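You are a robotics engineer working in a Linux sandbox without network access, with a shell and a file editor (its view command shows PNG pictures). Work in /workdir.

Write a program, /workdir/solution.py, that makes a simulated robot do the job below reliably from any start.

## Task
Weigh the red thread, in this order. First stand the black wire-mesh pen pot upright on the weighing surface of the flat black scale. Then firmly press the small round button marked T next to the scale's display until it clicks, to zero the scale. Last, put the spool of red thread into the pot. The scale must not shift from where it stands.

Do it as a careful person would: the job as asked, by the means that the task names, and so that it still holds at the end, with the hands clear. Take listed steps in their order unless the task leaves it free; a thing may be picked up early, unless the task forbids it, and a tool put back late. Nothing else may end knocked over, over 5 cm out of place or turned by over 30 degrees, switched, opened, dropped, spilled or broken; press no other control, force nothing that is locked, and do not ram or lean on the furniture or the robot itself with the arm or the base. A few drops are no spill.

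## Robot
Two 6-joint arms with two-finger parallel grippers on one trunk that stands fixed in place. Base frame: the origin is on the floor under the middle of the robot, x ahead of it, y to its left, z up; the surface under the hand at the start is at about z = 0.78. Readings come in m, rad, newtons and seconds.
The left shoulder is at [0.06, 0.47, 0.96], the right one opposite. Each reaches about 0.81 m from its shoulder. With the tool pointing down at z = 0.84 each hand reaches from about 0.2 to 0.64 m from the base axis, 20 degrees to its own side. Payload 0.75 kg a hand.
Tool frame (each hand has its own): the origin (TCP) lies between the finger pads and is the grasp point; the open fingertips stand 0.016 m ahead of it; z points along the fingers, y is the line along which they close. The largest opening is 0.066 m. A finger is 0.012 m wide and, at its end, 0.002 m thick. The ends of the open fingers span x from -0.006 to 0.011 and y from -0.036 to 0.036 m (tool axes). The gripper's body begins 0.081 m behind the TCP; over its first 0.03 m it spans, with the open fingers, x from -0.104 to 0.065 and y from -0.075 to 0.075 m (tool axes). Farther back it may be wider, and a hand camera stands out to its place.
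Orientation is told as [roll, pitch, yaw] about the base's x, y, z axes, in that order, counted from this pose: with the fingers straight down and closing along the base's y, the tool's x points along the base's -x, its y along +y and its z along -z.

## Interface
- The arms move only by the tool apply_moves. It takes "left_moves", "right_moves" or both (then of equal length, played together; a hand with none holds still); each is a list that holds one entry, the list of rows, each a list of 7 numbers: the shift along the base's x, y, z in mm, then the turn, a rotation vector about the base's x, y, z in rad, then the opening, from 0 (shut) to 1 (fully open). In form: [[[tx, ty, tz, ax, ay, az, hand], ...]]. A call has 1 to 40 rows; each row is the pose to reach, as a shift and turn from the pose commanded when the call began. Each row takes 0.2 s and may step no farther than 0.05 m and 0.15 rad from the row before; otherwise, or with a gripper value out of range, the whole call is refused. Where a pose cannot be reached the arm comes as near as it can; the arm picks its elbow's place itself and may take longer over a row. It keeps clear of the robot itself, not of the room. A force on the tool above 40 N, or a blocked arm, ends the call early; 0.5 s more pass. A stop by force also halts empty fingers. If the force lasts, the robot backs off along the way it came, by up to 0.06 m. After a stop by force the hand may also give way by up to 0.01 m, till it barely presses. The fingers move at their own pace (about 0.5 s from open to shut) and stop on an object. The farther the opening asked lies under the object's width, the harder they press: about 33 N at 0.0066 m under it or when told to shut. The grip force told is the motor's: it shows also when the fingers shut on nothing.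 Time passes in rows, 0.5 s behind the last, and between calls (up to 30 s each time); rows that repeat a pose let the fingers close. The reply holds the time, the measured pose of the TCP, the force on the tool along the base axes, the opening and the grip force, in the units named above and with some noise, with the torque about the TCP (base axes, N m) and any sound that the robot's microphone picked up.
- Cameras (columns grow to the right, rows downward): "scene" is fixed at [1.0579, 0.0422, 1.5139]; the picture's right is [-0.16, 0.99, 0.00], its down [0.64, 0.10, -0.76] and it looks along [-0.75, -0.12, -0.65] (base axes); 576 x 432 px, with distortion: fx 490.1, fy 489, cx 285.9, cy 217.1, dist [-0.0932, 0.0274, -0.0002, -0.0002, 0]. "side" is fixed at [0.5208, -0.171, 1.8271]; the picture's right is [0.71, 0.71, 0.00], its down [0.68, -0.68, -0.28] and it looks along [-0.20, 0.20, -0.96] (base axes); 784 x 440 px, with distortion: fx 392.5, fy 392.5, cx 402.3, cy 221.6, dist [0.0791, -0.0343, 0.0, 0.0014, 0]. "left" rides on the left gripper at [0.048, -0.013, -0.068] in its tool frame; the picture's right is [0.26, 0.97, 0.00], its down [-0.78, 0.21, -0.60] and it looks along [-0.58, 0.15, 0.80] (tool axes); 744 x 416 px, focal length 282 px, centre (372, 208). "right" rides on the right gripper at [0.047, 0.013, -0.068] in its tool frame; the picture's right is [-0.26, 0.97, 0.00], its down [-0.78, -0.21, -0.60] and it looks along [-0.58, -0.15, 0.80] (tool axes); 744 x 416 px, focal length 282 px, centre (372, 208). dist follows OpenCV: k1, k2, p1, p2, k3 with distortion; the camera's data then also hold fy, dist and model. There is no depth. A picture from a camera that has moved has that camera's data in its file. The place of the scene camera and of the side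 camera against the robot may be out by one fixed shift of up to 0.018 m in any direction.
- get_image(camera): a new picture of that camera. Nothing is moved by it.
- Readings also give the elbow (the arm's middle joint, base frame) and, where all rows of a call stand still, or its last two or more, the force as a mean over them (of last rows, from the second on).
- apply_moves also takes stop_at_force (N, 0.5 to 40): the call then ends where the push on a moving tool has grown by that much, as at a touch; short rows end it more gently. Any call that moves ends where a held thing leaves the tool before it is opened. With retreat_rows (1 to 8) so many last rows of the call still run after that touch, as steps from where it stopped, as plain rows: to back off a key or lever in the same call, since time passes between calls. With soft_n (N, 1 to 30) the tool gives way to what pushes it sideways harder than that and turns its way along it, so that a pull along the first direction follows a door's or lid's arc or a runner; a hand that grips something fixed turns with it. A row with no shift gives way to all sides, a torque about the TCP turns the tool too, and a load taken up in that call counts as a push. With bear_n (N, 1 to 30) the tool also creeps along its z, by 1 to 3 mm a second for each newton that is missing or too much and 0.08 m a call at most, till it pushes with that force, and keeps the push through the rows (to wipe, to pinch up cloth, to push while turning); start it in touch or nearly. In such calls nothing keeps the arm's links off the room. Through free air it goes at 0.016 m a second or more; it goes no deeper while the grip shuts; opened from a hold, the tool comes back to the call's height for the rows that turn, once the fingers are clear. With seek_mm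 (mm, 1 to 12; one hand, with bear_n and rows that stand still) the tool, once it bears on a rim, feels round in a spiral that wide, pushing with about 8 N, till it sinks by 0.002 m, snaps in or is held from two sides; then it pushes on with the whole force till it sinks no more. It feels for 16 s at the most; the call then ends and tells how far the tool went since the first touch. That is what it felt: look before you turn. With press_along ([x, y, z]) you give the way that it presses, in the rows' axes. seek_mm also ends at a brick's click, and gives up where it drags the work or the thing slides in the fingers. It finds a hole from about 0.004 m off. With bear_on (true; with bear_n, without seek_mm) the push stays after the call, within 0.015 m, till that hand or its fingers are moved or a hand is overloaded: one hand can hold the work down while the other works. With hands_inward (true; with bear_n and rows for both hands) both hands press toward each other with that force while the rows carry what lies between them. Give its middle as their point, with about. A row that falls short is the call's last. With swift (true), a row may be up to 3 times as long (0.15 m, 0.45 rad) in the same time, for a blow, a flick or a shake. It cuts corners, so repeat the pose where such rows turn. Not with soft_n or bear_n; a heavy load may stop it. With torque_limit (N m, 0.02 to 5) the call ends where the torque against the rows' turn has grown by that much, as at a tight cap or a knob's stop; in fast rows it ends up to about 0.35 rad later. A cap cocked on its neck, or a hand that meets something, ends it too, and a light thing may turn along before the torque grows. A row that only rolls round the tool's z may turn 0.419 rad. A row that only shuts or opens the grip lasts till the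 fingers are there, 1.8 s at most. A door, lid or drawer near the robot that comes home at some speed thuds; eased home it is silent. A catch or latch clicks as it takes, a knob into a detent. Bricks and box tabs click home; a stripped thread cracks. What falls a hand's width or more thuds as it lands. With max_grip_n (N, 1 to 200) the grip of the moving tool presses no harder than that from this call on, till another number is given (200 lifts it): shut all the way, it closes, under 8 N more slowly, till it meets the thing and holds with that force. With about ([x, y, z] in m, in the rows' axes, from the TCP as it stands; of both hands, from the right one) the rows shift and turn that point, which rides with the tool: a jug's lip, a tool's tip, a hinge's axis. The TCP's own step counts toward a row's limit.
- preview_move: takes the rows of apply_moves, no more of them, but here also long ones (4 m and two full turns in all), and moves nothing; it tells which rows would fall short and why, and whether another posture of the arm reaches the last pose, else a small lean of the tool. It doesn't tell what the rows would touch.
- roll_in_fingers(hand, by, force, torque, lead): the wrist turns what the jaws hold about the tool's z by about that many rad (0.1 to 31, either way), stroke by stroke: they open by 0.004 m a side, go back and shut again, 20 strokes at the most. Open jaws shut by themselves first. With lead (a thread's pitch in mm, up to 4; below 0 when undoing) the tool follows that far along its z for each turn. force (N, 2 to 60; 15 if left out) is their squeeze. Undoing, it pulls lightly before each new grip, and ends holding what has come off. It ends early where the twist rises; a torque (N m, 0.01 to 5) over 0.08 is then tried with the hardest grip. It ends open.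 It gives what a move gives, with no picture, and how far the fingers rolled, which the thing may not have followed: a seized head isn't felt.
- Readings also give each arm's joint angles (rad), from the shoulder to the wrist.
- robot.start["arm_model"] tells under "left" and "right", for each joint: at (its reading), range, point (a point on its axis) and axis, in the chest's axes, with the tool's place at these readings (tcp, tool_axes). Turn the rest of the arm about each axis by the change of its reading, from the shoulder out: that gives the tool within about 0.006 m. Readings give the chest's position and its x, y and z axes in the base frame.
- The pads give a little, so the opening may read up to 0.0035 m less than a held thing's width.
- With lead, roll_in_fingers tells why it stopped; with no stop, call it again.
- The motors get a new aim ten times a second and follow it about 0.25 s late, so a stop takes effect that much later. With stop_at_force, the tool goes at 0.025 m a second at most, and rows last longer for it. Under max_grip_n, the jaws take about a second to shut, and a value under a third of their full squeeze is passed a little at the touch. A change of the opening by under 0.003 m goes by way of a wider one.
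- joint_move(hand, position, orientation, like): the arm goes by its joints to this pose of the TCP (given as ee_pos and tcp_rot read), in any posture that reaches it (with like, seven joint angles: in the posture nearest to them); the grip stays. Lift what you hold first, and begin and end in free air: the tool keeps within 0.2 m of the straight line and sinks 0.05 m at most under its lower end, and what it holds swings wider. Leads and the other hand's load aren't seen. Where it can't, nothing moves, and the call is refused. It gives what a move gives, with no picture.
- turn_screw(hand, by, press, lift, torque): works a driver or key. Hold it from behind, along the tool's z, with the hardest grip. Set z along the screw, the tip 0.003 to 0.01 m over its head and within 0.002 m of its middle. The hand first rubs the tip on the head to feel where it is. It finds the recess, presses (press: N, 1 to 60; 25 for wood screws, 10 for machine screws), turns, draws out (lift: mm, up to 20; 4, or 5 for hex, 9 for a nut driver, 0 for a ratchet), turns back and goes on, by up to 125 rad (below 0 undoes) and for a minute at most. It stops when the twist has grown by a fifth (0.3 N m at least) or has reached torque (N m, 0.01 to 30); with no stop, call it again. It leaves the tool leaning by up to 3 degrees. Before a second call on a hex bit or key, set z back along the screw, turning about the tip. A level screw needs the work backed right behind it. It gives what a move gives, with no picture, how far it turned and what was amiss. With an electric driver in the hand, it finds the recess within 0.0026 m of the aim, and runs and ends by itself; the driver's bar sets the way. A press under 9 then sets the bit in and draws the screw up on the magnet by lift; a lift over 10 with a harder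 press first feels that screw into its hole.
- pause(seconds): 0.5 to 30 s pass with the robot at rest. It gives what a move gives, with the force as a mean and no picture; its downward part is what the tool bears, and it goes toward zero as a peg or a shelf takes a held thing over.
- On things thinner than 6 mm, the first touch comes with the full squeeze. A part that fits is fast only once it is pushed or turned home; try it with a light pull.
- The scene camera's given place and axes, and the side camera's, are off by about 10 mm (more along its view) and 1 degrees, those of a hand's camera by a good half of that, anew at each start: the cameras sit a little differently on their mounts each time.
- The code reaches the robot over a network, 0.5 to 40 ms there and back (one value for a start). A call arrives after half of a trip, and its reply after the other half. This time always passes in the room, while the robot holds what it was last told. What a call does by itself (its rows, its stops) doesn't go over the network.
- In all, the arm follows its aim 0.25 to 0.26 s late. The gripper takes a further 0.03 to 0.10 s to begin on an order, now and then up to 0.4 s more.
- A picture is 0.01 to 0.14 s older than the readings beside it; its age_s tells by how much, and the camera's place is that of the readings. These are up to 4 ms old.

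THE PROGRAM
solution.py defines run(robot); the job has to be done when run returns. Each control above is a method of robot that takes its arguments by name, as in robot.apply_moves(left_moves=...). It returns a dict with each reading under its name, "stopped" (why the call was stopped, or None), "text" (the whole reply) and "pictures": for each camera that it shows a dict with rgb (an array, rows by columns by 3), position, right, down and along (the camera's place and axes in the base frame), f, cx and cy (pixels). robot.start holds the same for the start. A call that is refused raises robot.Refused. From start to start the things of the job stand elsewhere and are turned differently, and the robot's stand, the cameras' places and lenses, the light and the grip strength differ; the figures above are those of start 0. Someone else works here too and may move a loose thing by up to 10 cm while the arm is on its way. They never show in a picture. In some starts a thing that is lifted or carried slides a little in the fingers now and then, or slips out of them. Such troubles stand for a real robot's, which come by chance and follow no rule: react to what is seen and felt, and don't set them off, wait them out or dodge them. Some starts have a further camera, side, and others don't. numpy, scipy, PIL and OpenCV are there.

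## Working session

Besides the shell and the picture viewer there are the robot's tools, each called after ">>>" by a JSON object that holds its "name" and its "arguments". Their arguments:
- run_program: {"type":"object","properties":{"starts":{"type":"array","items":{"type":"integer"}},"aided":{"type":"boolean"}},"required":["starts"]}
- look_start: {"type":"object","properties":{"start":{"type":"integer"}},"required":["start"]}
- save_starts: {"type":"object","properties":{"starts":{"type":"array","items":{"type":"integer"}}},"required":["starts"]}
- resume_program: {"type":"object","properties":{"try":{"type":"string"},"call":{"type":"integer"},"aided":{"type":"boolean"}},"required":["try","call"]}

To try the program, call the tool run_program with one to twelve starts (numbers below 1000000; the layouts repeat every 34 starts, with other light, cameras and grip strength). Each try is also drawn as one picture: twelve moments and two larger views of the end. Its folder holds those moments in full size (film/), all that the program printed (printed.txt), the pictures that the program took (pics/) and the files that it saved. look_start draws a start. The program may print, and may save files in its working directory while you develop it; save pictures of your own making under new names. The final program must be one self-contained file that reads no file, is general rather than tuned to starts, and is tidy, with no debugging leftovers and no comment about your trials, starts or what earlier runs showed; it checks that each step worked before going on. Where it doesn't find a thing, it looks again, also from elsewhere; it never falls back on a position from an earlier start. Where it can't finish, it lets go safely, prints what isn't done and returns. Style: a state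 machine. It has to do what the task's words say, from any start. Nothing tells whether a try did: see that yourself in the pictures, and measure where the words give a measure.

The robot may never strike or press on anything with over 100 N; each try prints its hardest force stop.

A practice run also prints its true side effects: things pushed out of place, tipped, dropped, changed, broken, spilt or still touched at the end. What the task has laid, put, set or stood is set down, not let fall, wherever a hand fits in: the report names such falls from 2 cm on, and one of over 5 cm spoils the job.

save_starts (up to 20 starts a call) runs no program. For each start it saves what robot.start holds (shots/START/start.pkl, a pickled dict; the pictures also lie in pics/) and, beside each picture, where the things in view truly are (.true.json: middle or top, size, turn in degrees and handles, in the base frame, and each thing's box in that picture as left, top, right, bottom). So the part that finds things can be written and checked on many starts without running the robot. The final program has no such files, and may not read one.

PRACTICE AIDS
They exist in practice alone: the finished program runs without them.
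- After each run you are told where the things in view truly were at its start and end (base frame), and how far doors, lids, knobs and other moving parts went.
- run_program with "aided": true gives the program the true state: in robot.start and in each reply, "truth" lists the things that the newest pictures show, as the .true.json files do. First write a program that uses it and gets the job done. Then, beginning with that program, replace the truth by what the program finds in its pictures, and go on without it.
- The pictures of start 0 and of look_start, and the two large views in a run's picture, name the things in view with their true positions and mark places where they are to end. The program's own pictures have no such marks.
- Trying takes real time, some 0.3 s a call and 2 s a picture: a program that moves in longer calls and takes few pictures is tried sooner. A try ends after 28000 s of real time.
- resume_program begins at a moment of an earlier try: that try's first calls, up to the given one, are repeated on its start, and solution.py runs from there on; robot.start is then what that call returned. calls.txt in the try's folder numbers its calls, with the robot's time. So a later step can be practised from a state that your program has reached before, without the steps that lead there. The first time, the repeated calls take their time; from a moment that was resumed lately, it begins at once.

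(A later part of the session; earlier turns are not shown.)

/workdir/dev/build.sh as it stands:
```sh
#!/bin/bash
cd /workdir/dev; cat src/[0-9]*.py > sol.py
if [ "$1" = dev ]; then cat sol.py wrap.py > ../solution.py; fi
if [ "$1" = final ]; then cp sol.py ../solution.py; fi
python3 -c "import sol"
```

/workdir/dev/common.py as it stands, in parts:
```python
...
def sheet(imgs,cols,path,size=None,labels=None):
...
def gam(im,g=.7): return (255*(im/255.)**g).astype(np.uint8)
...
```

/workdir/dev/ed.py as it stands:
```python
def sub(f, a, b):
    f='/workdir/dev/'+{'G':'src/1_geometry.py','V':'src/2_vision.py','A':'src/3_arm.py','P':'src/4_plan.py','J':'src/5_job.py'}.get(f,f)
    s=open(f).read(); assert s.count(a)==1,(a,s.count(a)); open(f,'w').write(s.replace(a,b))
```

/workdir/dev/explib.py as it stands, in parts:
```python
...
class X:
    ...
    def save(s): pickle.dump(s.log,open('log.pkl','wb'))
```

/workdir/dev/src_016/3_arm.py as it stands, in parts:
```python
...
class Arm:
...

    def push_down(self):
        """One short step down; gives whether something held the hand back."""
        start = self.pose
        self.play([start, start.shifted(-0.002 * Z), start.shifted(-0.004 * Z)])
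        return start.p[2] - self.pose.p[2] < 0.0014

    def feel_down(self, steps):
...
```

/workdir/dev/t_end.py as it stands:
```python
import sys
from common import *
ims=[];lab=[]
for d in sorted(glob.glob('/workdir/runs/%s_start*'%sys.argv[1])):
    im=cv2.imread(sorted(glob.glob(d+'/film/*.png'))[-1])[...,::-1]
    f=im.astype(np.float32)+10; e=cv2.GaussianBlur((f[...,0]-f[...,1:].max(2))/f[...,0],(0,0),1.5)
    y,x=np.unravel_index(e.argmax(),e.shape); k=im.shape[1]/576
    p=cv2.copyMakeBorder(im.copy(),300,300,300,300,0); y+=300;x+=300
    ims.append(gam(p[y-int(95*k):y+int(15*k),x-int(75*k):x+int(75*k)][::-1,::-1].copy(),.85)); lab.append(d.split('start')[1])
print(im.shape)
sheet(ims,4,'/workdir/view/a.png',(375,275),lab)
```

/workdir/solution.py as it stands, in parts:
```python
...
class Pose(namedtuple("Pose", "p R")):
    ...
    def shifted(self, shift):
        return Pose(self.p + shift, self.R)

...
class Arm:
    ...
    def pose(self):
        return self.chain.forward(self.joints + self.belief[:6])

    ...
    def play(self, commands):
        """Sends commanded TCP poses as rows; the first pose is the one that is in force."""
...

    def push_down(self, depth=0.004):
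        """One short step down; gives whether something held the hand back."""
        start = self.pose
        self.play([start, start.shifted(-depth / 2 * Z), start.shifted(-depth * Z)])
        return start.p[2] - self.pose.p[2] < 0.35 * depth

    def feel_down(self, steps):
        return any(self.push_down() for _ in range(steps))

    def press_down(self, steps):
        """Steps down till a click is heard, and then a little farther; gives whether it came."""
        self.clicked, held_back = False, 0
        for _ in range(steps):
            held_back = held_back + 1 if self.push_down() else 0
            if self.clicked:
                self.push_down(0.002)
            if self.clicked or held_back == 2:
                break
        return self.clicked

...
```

View /workdir/view/a.png

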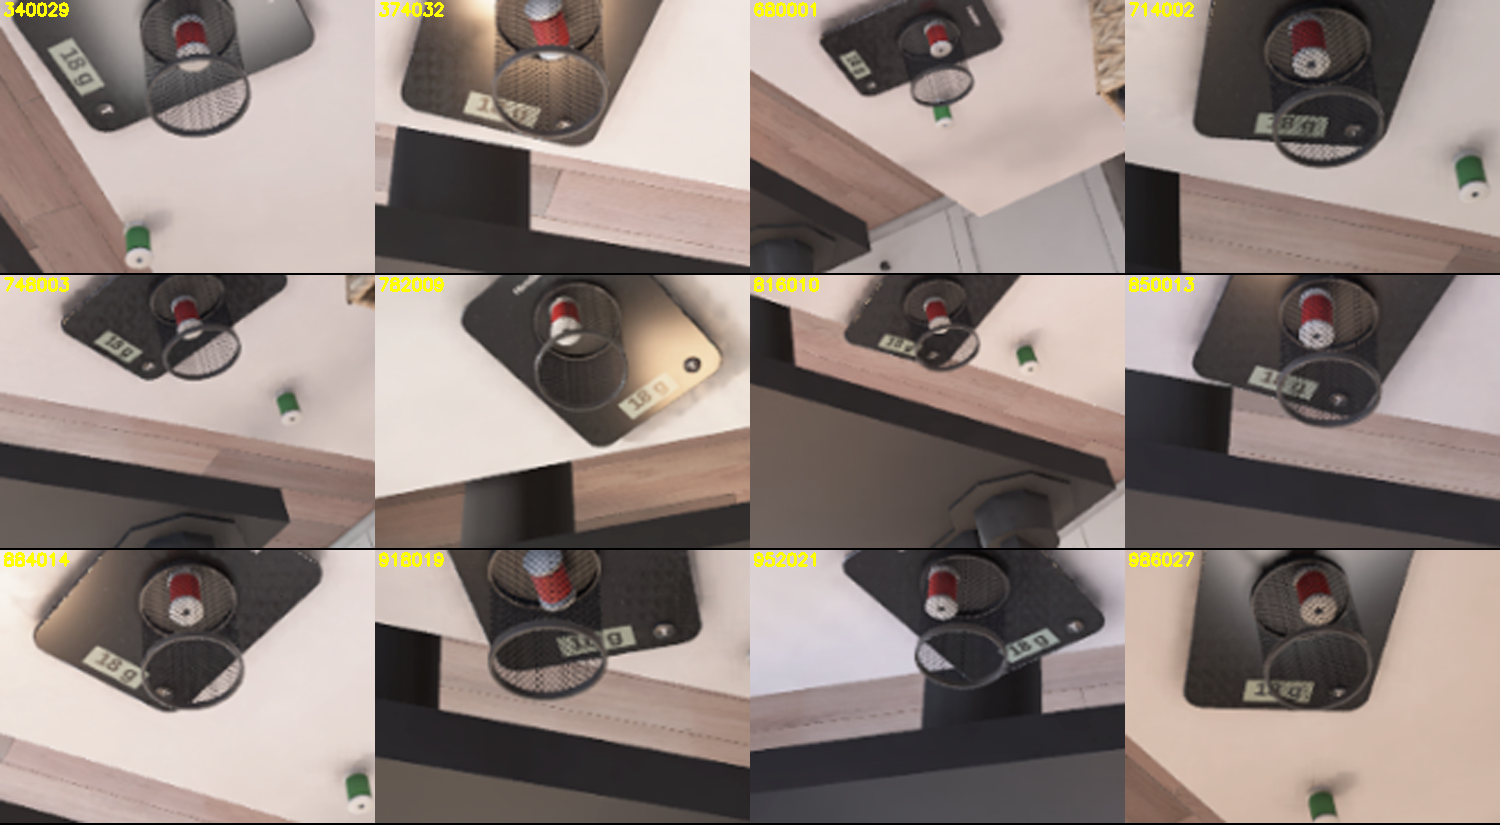

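```bash
cd /workdir/dev; python3 - <<'EOF'
from ed import sub
sub('A','''    def push_down(self, depth=0.004):
        """One short step down; gives whether something held the hand back."""
        start = self.pose
        self.play([start, start.shifted(-depth / 2 * Z), start.shifted(-depth * Z)])
        return start.p[2] - self.pose.p[2] < 0.35 * depth
''','''    def push_down(self):
        """One short step down; gives whether something held the hand back."""
        start = self.pose
        self.play([start, start.shifted(-0.002 * Z), start.shifted(-0.004 * Z)])
        return start.p[2] - self.pose.p[2] < 0.0014
''')
sub('A','self.push_down(0.002)','self.push_down()')
sub('A','and then a little farther; gives','and then one step more; gives')
EOF
./build.sh final; cp ../solution.py final_024.py; diff final_022.py ../solution.py; md5sum ../solution.py
```

```text
927c927
<     def push_down(self, depth=0.004):
---
>     def push_down(self):
930,931c930,931
<         self.play([start, start.shifted(-depth / 2 * Z), start.shifted(-depth * Z)])
<         return start.p[2] - self.pose.p[2] < 0.35 * depth
---
>         self.play([start, start.shifted(-0.002 * Z), start.shifted(-0.004 * Z)])
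>         return start.p[2] - self.pose.p[2] < 0.0014
937c937
<         """Steps down till a click is heard, and then a little farther; gives whether it came."""
---
>         """Steps down till a click is heard, and then one step more; gives whether it came."""
942c942
<                 self.push_down(0.002)
---
>                 self.push_down()
b070b241bce88548dc13376e061f740f  ../solution.py
```

>>> {"name": "run_program", "arguments": {"starts": [408021,442031,476006,510011,544015,578020,612022,646023,170024,204025,238018,272028]}}

```text
start 408021: the program ran to its end; ended at 216 s after 109 calls; force stops 0; side effects: none; picture: runs/024_start408021/film.png
truly, at the start (base frame, m): pen pot middle [0.389, 0.206, 0.829], turned 85.0 degrees; parcel scale pan top [0.425, -0.097, 0.798], turned -68.0 degrees; parcel scale tare button middle [0.349, -0.187, 0.799], slid to -0.0 (shut 0.0, open 0.002); thread spool middle [0.385, -0.491, 0.801], turned -145.0 degrees; parcel scale middle [0.408, -0.104, 0.789], turned -68.0 degrees; thread spool middle [0.316, -0.38, 0.801], turned -90.0 degrees; pack of black mini mesh middle [0.711, -0.41, 0.877]
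truly, at the end (base frame, m): pen pot middle [0.407, -0.088, 0.847], turned 34.0 degrees; parcel scale pan top [0.425, -0.097, 0.798], turned -68.0 degrees; parcel scale tare button middle [0.349, -0.187, 0.799], slid to -0.0 (shut 0.0, open 0.002); thread spool middle [0.421, -0.072, 0.823], turned -92.0 degrees; parcel scale middle [0.408, -0.104, 0.789], turned -68.0 degrees; thread spool middle [0.316, -0.38, 0.801], turned -90.0 degrees
truly, parts that move: parcel scale tare button slides from 0 (shut) to 2 (open) mm: -0 at the start, -0 to 2 on the way, -0 at the end

start 442031: the program ran to its end; ended at 219 s after 117 calls; force stops 0; side effects: none; picture: runs/024_start442031/film.png
truly, at the start (base frame, m): pen pot middle [0.494, 0.185, 0.829], turned 49.0 degrees; parcel scale pan top [0.421, -0.168, 0.798], turned -73.0 degrees; parcel scale tare button middle [0.338, -0.251, 0.799], slid to -0.0 (shut 0.0, open 0.002); thread spool middle [0.407, -0.357, 0.801], turned 19.0 degrees; parcel scale middle [0.404, -0.173, 0.789], turned -73.0 degrees; thread spool middle [0.315, -0.33, 0.801], turned -90.0 degrees; pack of black mini mesh middle [0.711, -0.36, 0.877]; white headband middle [0.759, 0.697, 0.887]
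truly, at the end (base frame, m): pen pot middle [0.428, -0.165, 0.847], turned -22.0 degrees; parcel scale pan top [0.421, -0.168, 0.798], turned -73.0 degrees; parcel scale tare button middle [0.338, -0.25, 0.799], slid to -0.0 (shut 0.0, open 0.002); thread spool middle [0.416, -0.173, 0.823], turned 51.0 degrees; parcel scale middle [0.404, -0.173, 0.789], turned -73.0 degrees; thread spool middle [0.315, -0.33, 0.801], turned -90.0 degrees
truly, parts that move: parcel scale tare button slides from 0 (shut) to 2 (open) mm: -0 at the start, -0 to 2 on the way, -0 at the end

start 476006: the program ran to its end; ended at 157 s after 82 calls; force stops 0; side effects: none; picture: runs/024_start476006/film.png
truly, at the start (base frame, m): pen pot middle [0.476, -0.058, 0.829], turned 142.0 degrees; parcel scale pan top [0.483, -0.248, 0.798], turned -90.0 degrees; parcel scale tare button middle [0.379, -0.303, 0.799], slid to -0.0 (shut 0.0, open 0.002); thread spool middle [0.421, -0.379, 0.801], turned 50.0 degrees; parcel scale middle [0.465, -0.248, 0.789], turned -90.0 degrees; thread spool middle [0.385, -0.478, 0.801], turned -90.0 degrees; pack of black mini mesh middle [0.711, -0.36, 0.877]
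truly, at the end (base frame, m): pen pot middle [0.484, -0.243, 0.847], turned 104.0 degrees; parcel scale pan top [0.483, -0.248, 0.798], turned -90.0 degrees; parcel scale tare button middle [0.379, -0.303, 0.799], slid to -0.0 (shut 0.0, open 0.002); thread spool middle [0.471, -0.251, 0.823], turned 5.0 degrees; parcel scale middle [0.465, -0.248, 0.789], turned -90.0 degrees; thread spool middle [0.385, -0.478, 0.801], turned -90.0 degrees
truly, parts that move: parcel scale tare button slides from 0 (shut) to 2 (open) mm: -0 at the start, -0 to 2 on the way, -0 at the end

start 510011: the program ran to its end; ended at 159 s after 82 calls; force stops 0; side effects: none; picture: runs/024_start510011/film.png
truly, at the start (base frame, m): pen pot middle [0.373, -0.032, 0.829], turned 125.0 degrees; parcel scale pan top [0.483, -0.271, 0.798], turned -90.0 degrees; parcel scale tare button middle [0.379, -0.326, 0.799], slid to -0.0 (shut 0.0, open 0.002); thread spool middle [0.37, -0.449, 0.801], turned 129.0 degrees; parcel scale middle [0.465, -0.271, 0.789], turned -90.0 degrees; thread spool middle [0.385, -0.501, 0.801], turned -90.0 degrees
truly, at the end (base frame, m): pen pot middle [0.489, -0.268, 0.847], turned 80.0 degrees; parcel scale pan top [0.483, -0.271, 0.798], turned -90.0 degrees; parcel scale tare button middle [0.379, -0.326, 0.799], slid to -0.0 (shut 0.0, open 0.002); thread spool middle [0.478, -0.274, 0.823], turned -151.0 degrees; parcel scale middle [0.465, -0.271, 0.789], turned -90.0 degrees; thread spool middle [0.385, -0.501, 0.801], turned -90.0 degrees
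truly, parts that move: parcel scale tare button slides from 0 (shut) to 2 (open) mm: -0 at the start, -0 to 2 on the way, -0 at the end

start 544015: the program ran to its end; ended at 217 s after 114 calls; force stops 0; side effects: none; picture: runs/024_start544015/film.png
truly, at the start (base frame, m): pen pot middle [0.388, 0.273, 0.829], turned -98.0 degrees; parcel scale pan top [0.424, -0.124, 0.798], turned -92.0 degrees; parcel scale tare button middle [0.318, -0.175, 0.799], slid to -0.0 (shut 0.0, open 0.002); thread spool middle [0.496, -0.386, 0.801], turned 179.0 degrees; parcel scale middle [0.406, -0.123, 0.789], turned -92.0 degrees; thread spool middle [0.33, -0.28, 0.801], turned -90.0 degrees; pack of black mini mesh middle [0.711, -0.31, 0.877]
truly, at the end (base frame, m): pen pot middle [0.429, -0.117, 0.847], turned -166.0 degrees; parcel scale pan top [0.424, -0.124, 0.798], turned -92.0 degrees; parcel scale tare button middle [0.318, -0.175, 0.799], slid to -0.0 (shut 0.0, open 0.002); thread spool middle [0.421, -0.123, 0.823], turned -146.0 degrees; parcel scale middle [0.406, -0.123, 0.789], turned -92.0 degrees; thread spool middle [0.33, -0.28, 0.801], turned -90.0 degrees
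truly, parts that move: parcel scale tare button slides from 0 (shut) to 2 (open) mm: -0 at the start, -0 to 2 on the way, -0 at the end; front flap of the cork carton turns from 0 (shut) to 110 (open) degrees: 78 at the start, 78 to 78 on the way, 78 at the end; left flap of the cork carton turns from 0 (shut) to 110 (open) degrees: 104 at the start, 104 to 104 on the way, 104 at the end

start 578020: the program ran to its end; ended at 179 s after 87 calls; force stops 0; side effects: none; picture: runs/024_start578020/film.png
truly, at the start (base frame, m): pen pot middle [0.359, 0.156, 0.829], turned -60.0 degrees; parcel scale pan top [0.464, -0.055, 0.798], turned -86.0 degrees; parcel scale tare button middle [0.365, -0.118, 0.799], slid to -0.0 (shut 0.0, open 0.002); thread spool middle [0.406, -0.282, 0.801], turned 15.0 degrees; parcel scale middle [0.446, -0.056, 0.789], turned -86.0 degrees; thread spool middle [0.352, -0.28, 0.801], turned -90.0 degrees; pack of black mini mesh middle [0.711, -0.31, 0.877]
truly, at the end (base frame, m): pen pot middle [0.468, -0.059, 0.847], turned -119.0 degrees; parcel scale pan top [0.464, -0.055, 0.798], turned -86.0 degrees; parcel scale tare button middle [0.365, -0.118, 0.799], slid to -0.0 (shut 0.0, open 0.002); thread spool middle [0.48, -0.048, 0.823], turned 59.0 degrees; parcel scale middle [0.446, -0.056, 0.789], turned -86.0 degrees; thread spool middle [0.352, -0.28, 0.801], turned -90.0 degrees
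truly, parts that move: parcel scale tare button slides from 0 (shut) to 2 (open) mm: -0 at the start, -0 to 2 on the way, -0 at the end

start 612022: the program ran to its end; ended at 151 s after 80 calls; force stops 0; side effects: none; picture: runs/024_start612022/film.png
truly, at the start (base frame, m): pen pot middle [0.466, 0.055, 0.829], turned 175.0 degrees; parcel scale pan top [0.428, -0.1, 0.798], turned -90.0 degrees; parcel scale tare button middle [0.324, -0.155, 0.799], slid to -0.0 (shut 0.0, open 0.002); thread spool middle [0.507, -0.297, 0.801], turned 78.0 degrees; parcel scale middle [0.41, -0.1, 0.789], turned -90.0 degrees; thread spool middle [0.33, -0.33, 0.801], turned -90.0 degrees
truly, at the end (base frame, m): pen pot middle [0.434, -0.093, 0.847], turned 139.0 degrees; parcel scale pan top [0.428, -0.1, 0.798], turned -90.0 degrees; parcel scale tare button middle [0.324, -0.155, 0.799], slid to -0.0 (shut 0.0, open 0.002); thread spool middle [0.427, -0.101, 0.816], turned 114.0 degrees; parcel scale middle [0.41, -0.1, 0.789], turned -90.0 degrees; thread spool middle [0.33, -0.33, 0.801], turned -90.0 degrees
truly, parts that move: parcel scale tare button slides from 0 (shut) to 2 (open) mm: -0 at the start, -0 to 2 on the way, -0 at the end

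start 646023: the program ran to its end; ended at 232 s after 120 calls; force stops 0; side effects: none; picture: runs/024_start646023/film.png
truly, at the start (base frame, m): pen pot middle [0.507, 0.13, 0.829], turned 166.0 degrees; parcel scale pan top [0.441, -0.168, 0.798], turned -93.0 degrees; parcel scale tare button middle [0.334, -0.217, 0.799], slid to -0.0 (shut 0.0, open 0.002); thread spool middle [0.421, -0.37, 0.801], turned -33.0 degrees; parcel scale middle [0.423, -0.167, 0.789], turned -93.0 degrees; thread spool middle [0.326, -0.33, 0.801], turned -90.0 degrees; white headband middle [0.759, 0.697, 0.887]
truly, at the end (base frame, m): pen pot middle [0.442, -0.163, 0.847], turned 113.0 degrees; parcel scale pan top [0.441, -0.168, 0.798], turned -93.0 degrees; parcel scale tare button middle [0.334, -0.217, 0.799], slid to -0.0 (shut 0.0, open 0.002); thread spool middle [0.435, -0.176, 0.823], turned -8.0 degrees; parcel scale middle [0.423, -0.167, 0.789], turned -93.0 degrees; thread spool middle [0.326, -0.33, 0.801], turned -90.0 degrees
truly, parts that move: parcel scale tare button slides from 0 (shut) to 2 (open) mm: -0 at the start, -0 to 2 on the way, -0 at the end

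start 170024: the program ran to its end; ended at 210 s after 107 calls; force stops 0; side effects: none; picture: runs/024_start170024/film.png
truly, at the start (base frame, m): pen pot middle [0.407, 0.149, 0.829], turned -80.0 degrees; parcel scale pan top [0.463, -0.042, 0.798], turned -93.0 degrees; parcel scale tare button middle [0.356, -0.092, 0.799], slid to -0.0 (shut 0.0, open 0.002); thread spool middle [0.472, -0.197, 0.801], turned -134.0 degrees; parcel scale middle [0.445, -0.041, 0.789], turned -93.0 degrees; thread spool middle [0.435, -0.342, 0.801], turned -90.0 degrees
truly, at the end (base frame, m): pen pot middle [0.458, -0.048, 0.847], turned -146.0 degrees; parcel scale pan top [0.463, -0.042, 0.798], turned -93.0 degrees; parcel scale tare button middle [0.356, -0.092, 0.799], slid to -0.0 (shut 0.0, open 0.002); thread spool middle [0.445, -0.049, 0.827], turned -105.0 degrees; parcel scale middle [0.445, -0.041, 0.789], turned -93.0 degrees; thread spool middle [0.435, -0.342, 0.801], turned -90.0 degrees
truly, parts that move: parcel scale tare button slides from 0 (shut) to 2 (open) mm: -0 at the start, -0 to 2 on the way, -0 at the end

start 204025: the program ran to its end; ended at 219 s after 112 calls; force stops 0; side effects: none; picture: runs/024_start204025/film.png
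truly, at the start (base frame, m): pen pot middle [0.483, 0.138, 0.829], turned 179.0 degrees; parcel scale pan top [0.423, -0.125, 0.798], turned -91.0 degrees; parcel scale tare button middle [0.318, -0.179, 0.799], slid to -0.0 (shut 0.0, open 0.002); thread spool middle [0.509, -0.419, 0.801], turned -143.0 degrees; parcel scale middle [0.405, -0.125, 0.789], turned -91.0 degrees; thread spool middle [0.426, -0.38, 0.801], turned -90.0 degrees; white headband middle [0.759, 0.647, 0.887]
truly, at the end (base frame, m): pen pot middle [0.422, -0.123, 0.847], turned 118.0 degrees; parcel scale pan top [0.423, -0.125, 0.798], turned -91.0 degrees; parcel scale tare button middle [0.318, -0.179, 0.799], slid to -0.0 (shut 0.0, open 0.002); thread spool middle [0.411, -0.131, 0.823], turned -90.0 degrees; parcel scale middle [0.405, -0.125, 0.789], turned -91.0 degrees; thread spool middle [0.426, -0.38, 0.801], turned -90.0 degrees
truly, parts that move: parcel scale tare button slides from 0 (shut) to 2 (open) mm: -0 at the start, -0 to 2 on the way, -0 at the end; front flap of the cork carton turns from 0 (shut) to 110 (open) degrees: 78 at the start, 78 to 78 on the way, 78 at the end; left flap of the cork carton turns from 0 (shut) to 110 (open) degrees: 104 at the start, 104 to 104 on the way, 104 at the end

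start 238018: the program ran to its end; ended at 157 s after 81 calls; force stops 0; side effects: none; picture: runs/024_start238018/film.png
truly, at the start (base frame, m): pen pot middle [0.4, 0.031, 0.829], turned -41.0 degrees; parcel scale pan top [0.434, -0.183, 0.798], turned -70.0 degrees; parcel scale tare button middle [0.355, -0.27, 0.799], slid to -0.0 (shut 0.0, open 0.002); thread spool middle [0.467, -0.458, 0.801], turned 174.0 degrees; parcel scale middle [0.417, -0.189, 0.789], turned -70.0 degrees; thread spool middle [0.385, -0.448, 0.801], turned -90.0 degrees; pack of black mini mesh middle [0.711, -0.41, 0.877]
truly, at the end (base frame, m): pen pot middle [0.435, -0.178, 0.847], turned -82.0 degrees; parcel scale pan top [0.434, -0.183, 0.798], turned -70.0 degrees; parcel scale tare button middle [0.355, -0.27, 0.799], slid to -0.0 (shut 0.0, open 0.002); thread spool middle [0.426, -0.186, 0.823], turned -149.0 degrees; parcel scale middle [0.417, -0.189, 0.789], turned -70.0 degrees; thread spool middle [0.385, -0.448, 0.801], turned -90.0 degrees
truly, parts that move: parcel scale tare button slides from 0 (shut) to 2 (open) mm: -0 at the start, -0 to 2 on the way, -0 at the end; front flap of the cork carton turns from 0 (shut) to 110 (open) degrees: 78 at the start, 78 to 78 on the way, 78 at the end

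start 272028: the program ran to its end; ended at 227 s after 120 calls; force stops 0; side effects: none; picture: runs/024_start272028/film.png
truly, at the start (base frame, m): pen pot middle [0.429, 0.184, 0.829], turned 65.0 degrees; parcel scale pan top [0.454, -0.157, 0.798], turned -73.0 degrees; parcel scale tare button middle [0.37, -0.239, 0.799], slid to -0.0 (shut 0.0, open 0.002); thread spool middle [0.34, -0.441, 0.801], turned 126.0 degrees; parcel scale middle [0.437, -0.162, 0.789], turned -73.0 degrees; thread spool middle [0.302, -0.33, 0.801], turned -90.0 degrees; pack of black mini mesh middle [0.711, -0.36, 0.877]
truly, at the end (base frame, m): pen pot middle [0.451, -0.145, 0.847], turned -11.0 degrees; parcel scale pan top [0.454, -0.157, 0.798], turned -73.0 degrees; parcel scale tare button middle [0.37, -0.239, 0.799], slid to -0.0 (shut 0.0, open 0.002); thread spool middle [0.466, -0.131, 0.823], turned 159.0 degrees; parcel scale middle [0.437, -0.162, 0.789], turned -73.0 degrees; thread spool middle [0.302, -0.33, 0.801], turned -90.0 degrees
truly, parts that move: parcel scale tare button slides from 0 (shut) to 2 (open) mm: -0 at the start, -0 to 2 on the way, -0 at the end
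```

```bash
cd /workdir/dev; md5sum ../solution.py ../runs/024_start170024/solution.py; python3 t_end.py 024; cat ../runs/024_*/printed.txt | wc -c; grep -nE "open\(|pickle|truth|DEV" ../solution.py
```

```text
b070b241bce88548dc13376e061f740f  ../solution.py
b070b241bce88548dc13376e061f740f  ../runs/024_start170024/solution.py
(400, 640, 3)
0
```

View /workdir/view/a.png

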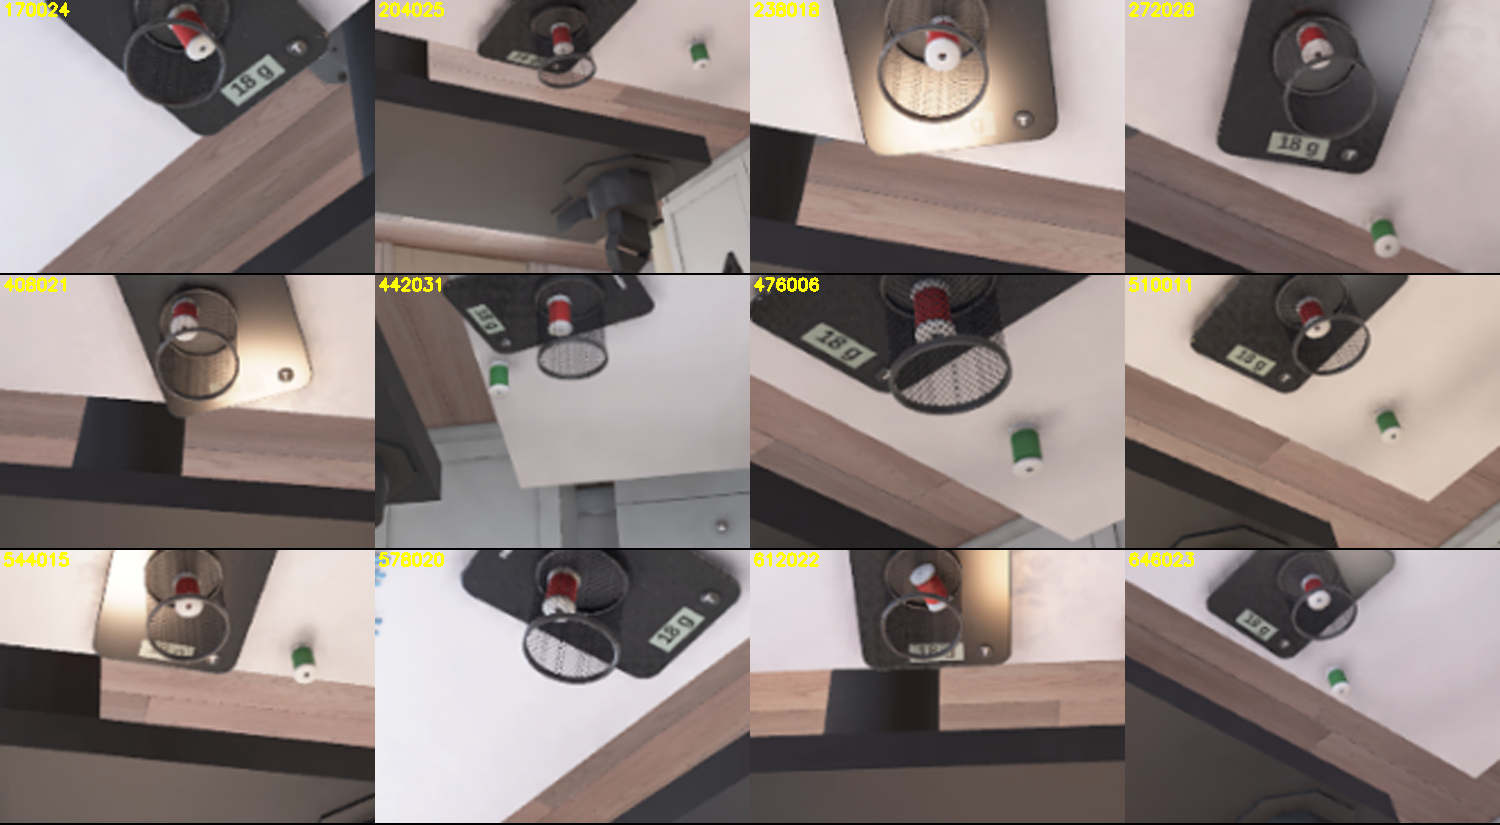

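View /workdir/runs/024_start170024/film.png

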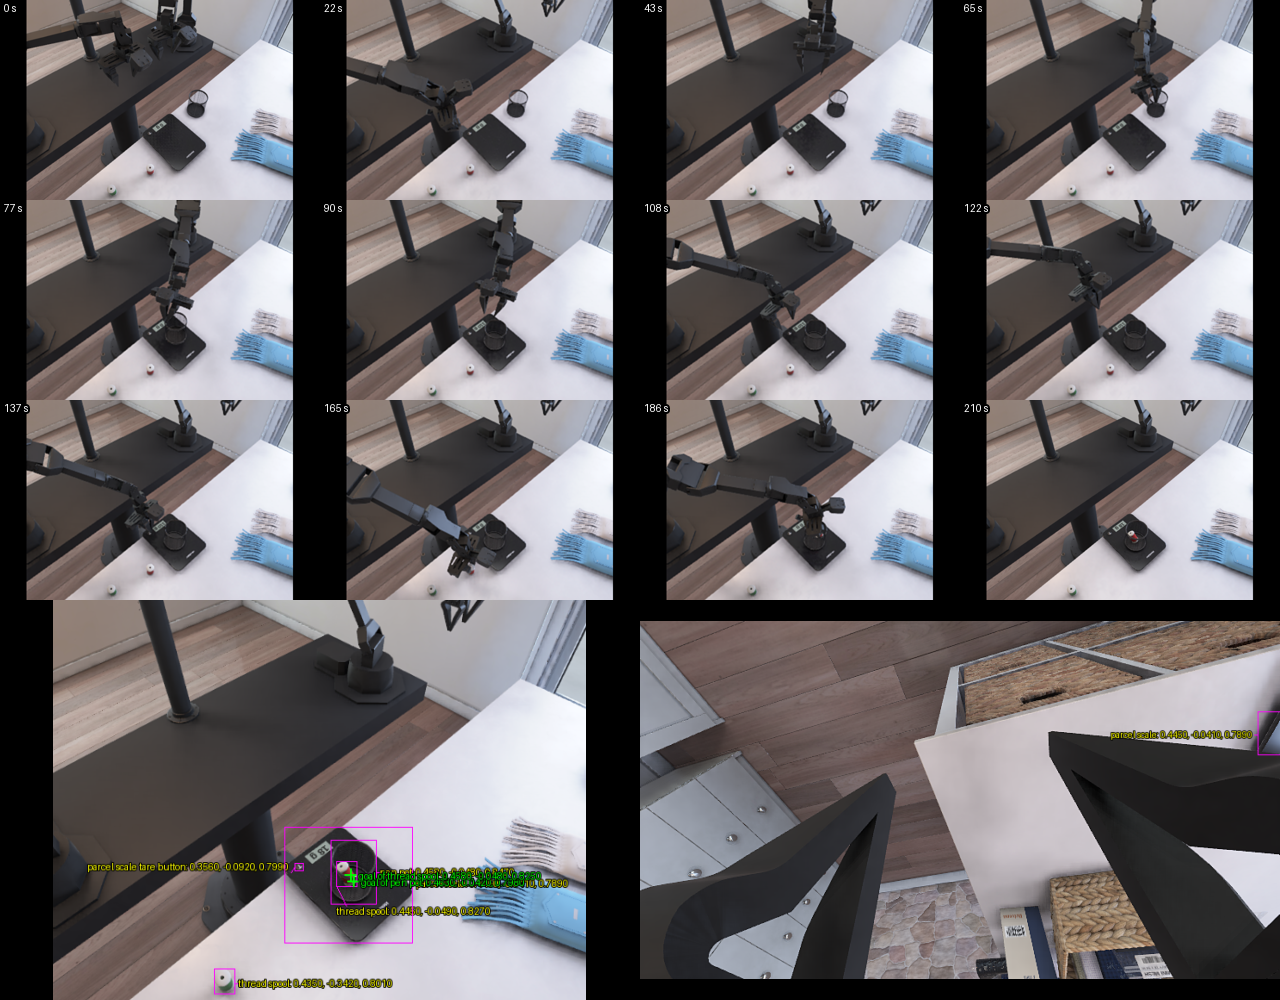

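```bash
cd /workdir/dev; python3 - <<'EOF'
from common import *
import sol as S
ims=[];lab=[]
def disp(f):
    im=cv2.imread(f)[...,::-1]; v=im.astype(np.float32)+5
    # the display is the only pale yellow-green patch
    m=((v[...,1]>v[...,0]*0.985)&(v[...,1]>v[...,2]*1.06)&(v.min(2)>v.max(2)*0.72)&(v[...,1]>70)).astype(np.uint8)
    m=cv2.morphologyEx(cv2.morphologyEx(m,cv2.MORPH_OPEN,np.ones((3,3))),cv2.MORPH_CLOSE,np.ones((9,9)))
    n,l,st,c=cv2.connectedComponentsWithStats(m)
    if n<2: return None,0
    k=1+st[1:,4].argmax(); x,y=c[k].astype(int)+200; r=int(max(st[k,2],st[k,3])*.7)+5
    r=min(r,190)
    return cv2.copyMakeBorder(im.copy(),200,200,200,200,0)[y-int(.6*r):y+int(.6*r),x-r:x+r][::-1,::-1].copy(),st[k,4]
for s in (204025,238018,408021,544015,612022):
    fs=sorted(f for f in glob.glob(f'/workdir/runs/024_start{s}/pics/*.png') if f.endswith(('_right.png','_left.png')))
    for f in (fs[-10],fs[-9],fs[-8],fs[-3],fs[-2],fs[-1]):
        im,a=disp(f)
        ims.append(gam(im,.8) if im is not None else np.zeros((10,10,3),np.uint8)); lab.append(f'{s} {os.path.basename(f)[:3]}')
sheet(ims,6,'/workdir/view/a.png',(180,108),lab)
fs=sorted(f for f in glob.glob('/workdir/runs/024_start170024/pics/*_right.png'))
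fs=fs[-17:-7]
sheet([gam(cv2.imread(f)[...,::-1][:260,120:620][::-1,::-1].copy()) for f in fs],5,'/workdir/view/b.png',(280,146),[os.path.basename(f)[:3] for f in fs])
EOF
awk '$2>98 && $2<156 {printf "%s:%s:%s ", $1,$2,substr($4,1,3)}' ../runs/024_start170024/calls.txt
```

```text
47:100.4:app 48:105.2:app 49:107.7:app 50:107.7:get 51:109.8:app 52:111.7:app 53:111.7:get 54:113.2:app 55:114.3:app 56:115.6:app 57:117.0:app 58:118.5:app 59:118.5:get 60:121.5:app 61:124.2:app 62:124.2:get 63:128.7:app 64:131.2:app 65:131.3:get 66:133.3:app 67:135.2:app 68:135.2:get 69:136.9:app 70:138.3:app 71:139.6:app 72:140.9:app 73:142.2:app 74:143.9:app 75:143.9:get 76:146.8:app 77:149.1:app 78:149.1:get 79:153.8:app 
```

View /workdir/view/a.png

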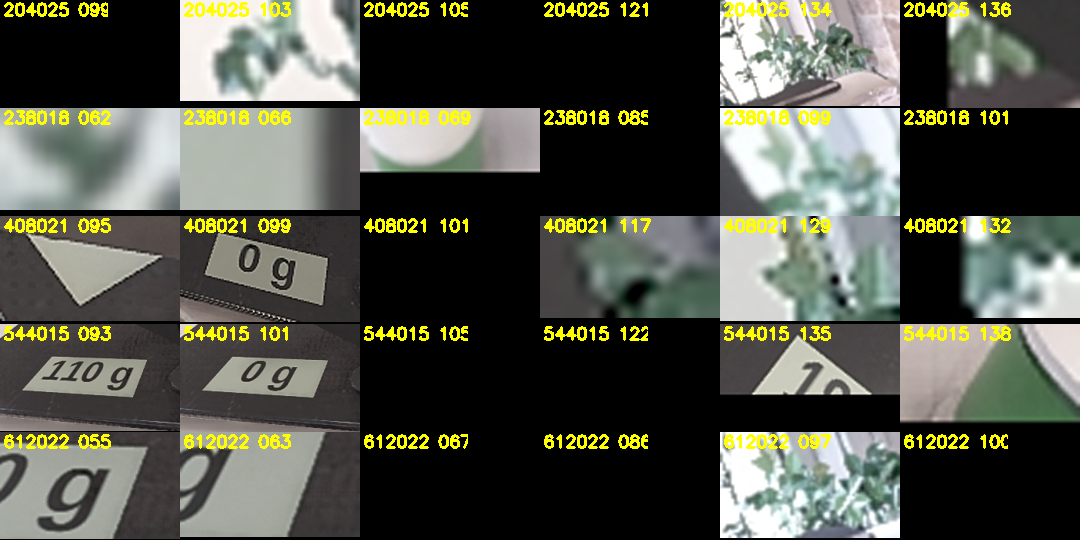

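View /workdir/view/b.png

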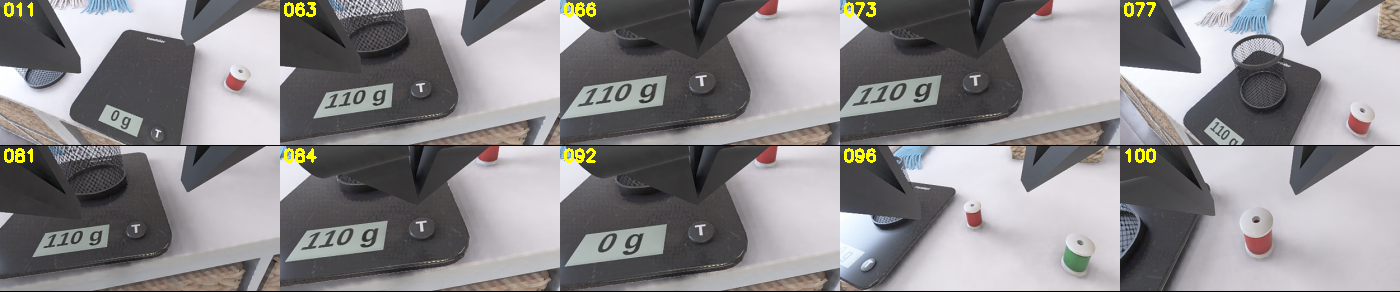

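```bash
cd /workdir && md5sum solution.py dev/final_024.py && wc -l solution.py && grep -n "open(\|pickle\|np.load\|imread\|truth" solution.py; ls -d */ | head -50; find . -maxdepth 3 -type d \( -name "*204025*" -o -name "*238018*" -o -name "*612022*" \)
```

```text
b070b241bce88548dc13376e061f740f  solution.py
b070b241bce88548dc13376e061f740f  dev/final_024.py
1634 solution.py
dev/
pics/
runs/
shots/
start0/
view/
./runs/024_start204025
./runs/024_start612022
./runs/024_start238018
```

```bash
cd /workdir && for s in 204025 238018 612022; do echo "== $s"; ls runs/024_start$s runs/024_start$s/pics | grep -v json | tr '\n' ' '; echo; cut -c1-170 runs/024_start$s/calls.txt | grep -n -i "click\|get_image" | tail -30; done
```

```text
== 204025
runs/024_start204025: calls.txt film film.png pics printed.txt solution.py  runs/024_start204025/pics: 000_left.png 000_right.png 000_scene.png 000_side.png 004_right.png 006_right.png 009_right.png 011_right.png 014_right.png 018_left.png 021_left.png 023_left.png 026_left.png 029_left.png 032_left.png 034_left.png 038_left.png 040_left.png 043_left.png 054_left.png 060_right.png 062_right.png 065_right.png 068_right.png 071_right.png 083_right.png 087_right.png 091_right.png 099_right.png 103_right.png 105_right.png 109_right.png 111_right.png 114_right.png 119_right.png 121_right.png 134_right.png 136_right.png 
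11:11 31.2 s get_image
14:14 43.4 s get_image
16:16 46.2 s get_image
18:18 50.0 s get_image
20:20 53.6 s get_image
23:23 58.1 s get_image
25:25 60.9 s get_image
27:27 63.2 s get_image
30:30 66.4 s get_image
32:32 69.2 s get_image
34:34 72.7 s get_image
43:43 86.8 s get_image
47:47 101.7 s get_image
49:49 104.9 s get_image
51:51 107.2 s get_image
54:54 110.8 s get_image
56:56 115.0 s get_image
66:66 131.4 s get_image
69:69 138.4 s get_image
73:73 143.4 s get_image
80:80 151.8 s get_image
83:83 157.9 s get_image
85:85 161.5 s get_image
88:88 168.2 s get_image
90:90 172.9 s get_image
92:92 175.1 s get_image
96:96 184.4 s get_image
98:98 190.2 s get_image
109:109 209.8 s get_image
111:111 213.4 s get_image
== 238018
runs/024_start238018: calls.txt film film.png pics printed.txt solution.py  runs/024_start238018/pics: 000_left.png 000_right.png 000_scene.png 000_side.png 005_right.png 007_right.png 010_right.png 012_right.png 015_right.png 019_right.png 021_right.png 024_right.png 027_right.png 030_right.png 032_right.png 035_right.png 046_right.png 050_right.png 055_right.png 062_right.png 066_right.png 069_right.png 073_right.png 075_right.png 078_right.png 083_right.png 085_right.png 099_right.png 101_right.png 
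3:3 16.1 s get_image
5:5 18.8 s get_image
7:7 22.6 s get_image
9:9 26.6 s get_image
11:11 35.5 s get_image
14:14 41.7 s get_image
16:16 44.8 s get_image
18:18 47.1 s get_image
21:21 50.4 s get_image
23:23 53.3 s get_image
25:25 55.6 s get_image
27:27 59.5 s get_image
36:36 73.5 s get_image
39:39 80.5 s get_image
43:43 85.5 s get_image
49:49 92.6 s get_image
52:52 98.3 s get_image
54:54 101.3 s get_image
57:57 108.1 s get_image
59:59 112.9 s get_image
61:61 115.0 s get_image
65:65 123.9 s get_image
67:67 129.3 s get_image
78:78 148.7 s get_image
80:80 152.1 s get_image
== 612022
runs/024_start612022: calls.txt film film.png pics printed.txt solution.py  runs/024_start612022/pics: 000_left.png 000_right.png 000_scene.png 000_side.png 005_right.png 007_right.png 010_right.png 012_right.png 015_right.png 019_right.png 021_right.png 024_right.png 027_right.png 030_right.png 032_right.png 035_right.png 046_right.png 050_right.png 055_right.png 063_right.png 067_right.png 071_right.png 075_right.png 078_right.png 083_right.png 086_right.png 097_right.png 100_right.png 
3:3 15.9 s get_image
5:5 18.6 s get_image
7:7 22.0 s get_image
9:9 26.0 s get_image
11:11 33.6 s get_image
14:14 39.2 s get_image
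16:16 42.2 s get_image
18:18 44.5 s get_image
21:21 47.7 s get_image
23:23 49.8 s get_image
25:25 52.0 s get_image
27:27 55.8 s get_image
36:36 70.5 s get_image
39:39 76.9 s get_image
43:43 81.8 s get_image
50:50 90.2 s get_image
53:53 95.5 s get_image
56:56 102.3 s get_image
59:59 107.9 s get_image
62:62 111.2 s get_image
66:66 119.1 s get_image
68:68 125.3 s get_image
77:77 141.8 s get_image
79:79 145.4 s get_image
```

```bash
cd /workdir && python3 - <<'E'
from PIL import Image, ImageDraw
sets={204025:[83,87,91,99],238018:[46,50,55,62],612022:[46,50,55,63]}
W,H=744,416
for s,ns in sets.items():
    im=Image.new('RGB',(W*2,H*2))
    for i,n in enumerate(ns):
        p=Image.open(f'runs/024_start{s}/pics/{n:03d}_right.png').convert('RGB').resize((W,H))
        ImageDraw.Draw(p).text((5,5),f'{s} {n}',fill=(255,255,0))
        im.paste(p,((i%2)*W,(i//2)*H))
    im.save(f'view/postpress_{s}.png')
E
```

```text
(no output)
```

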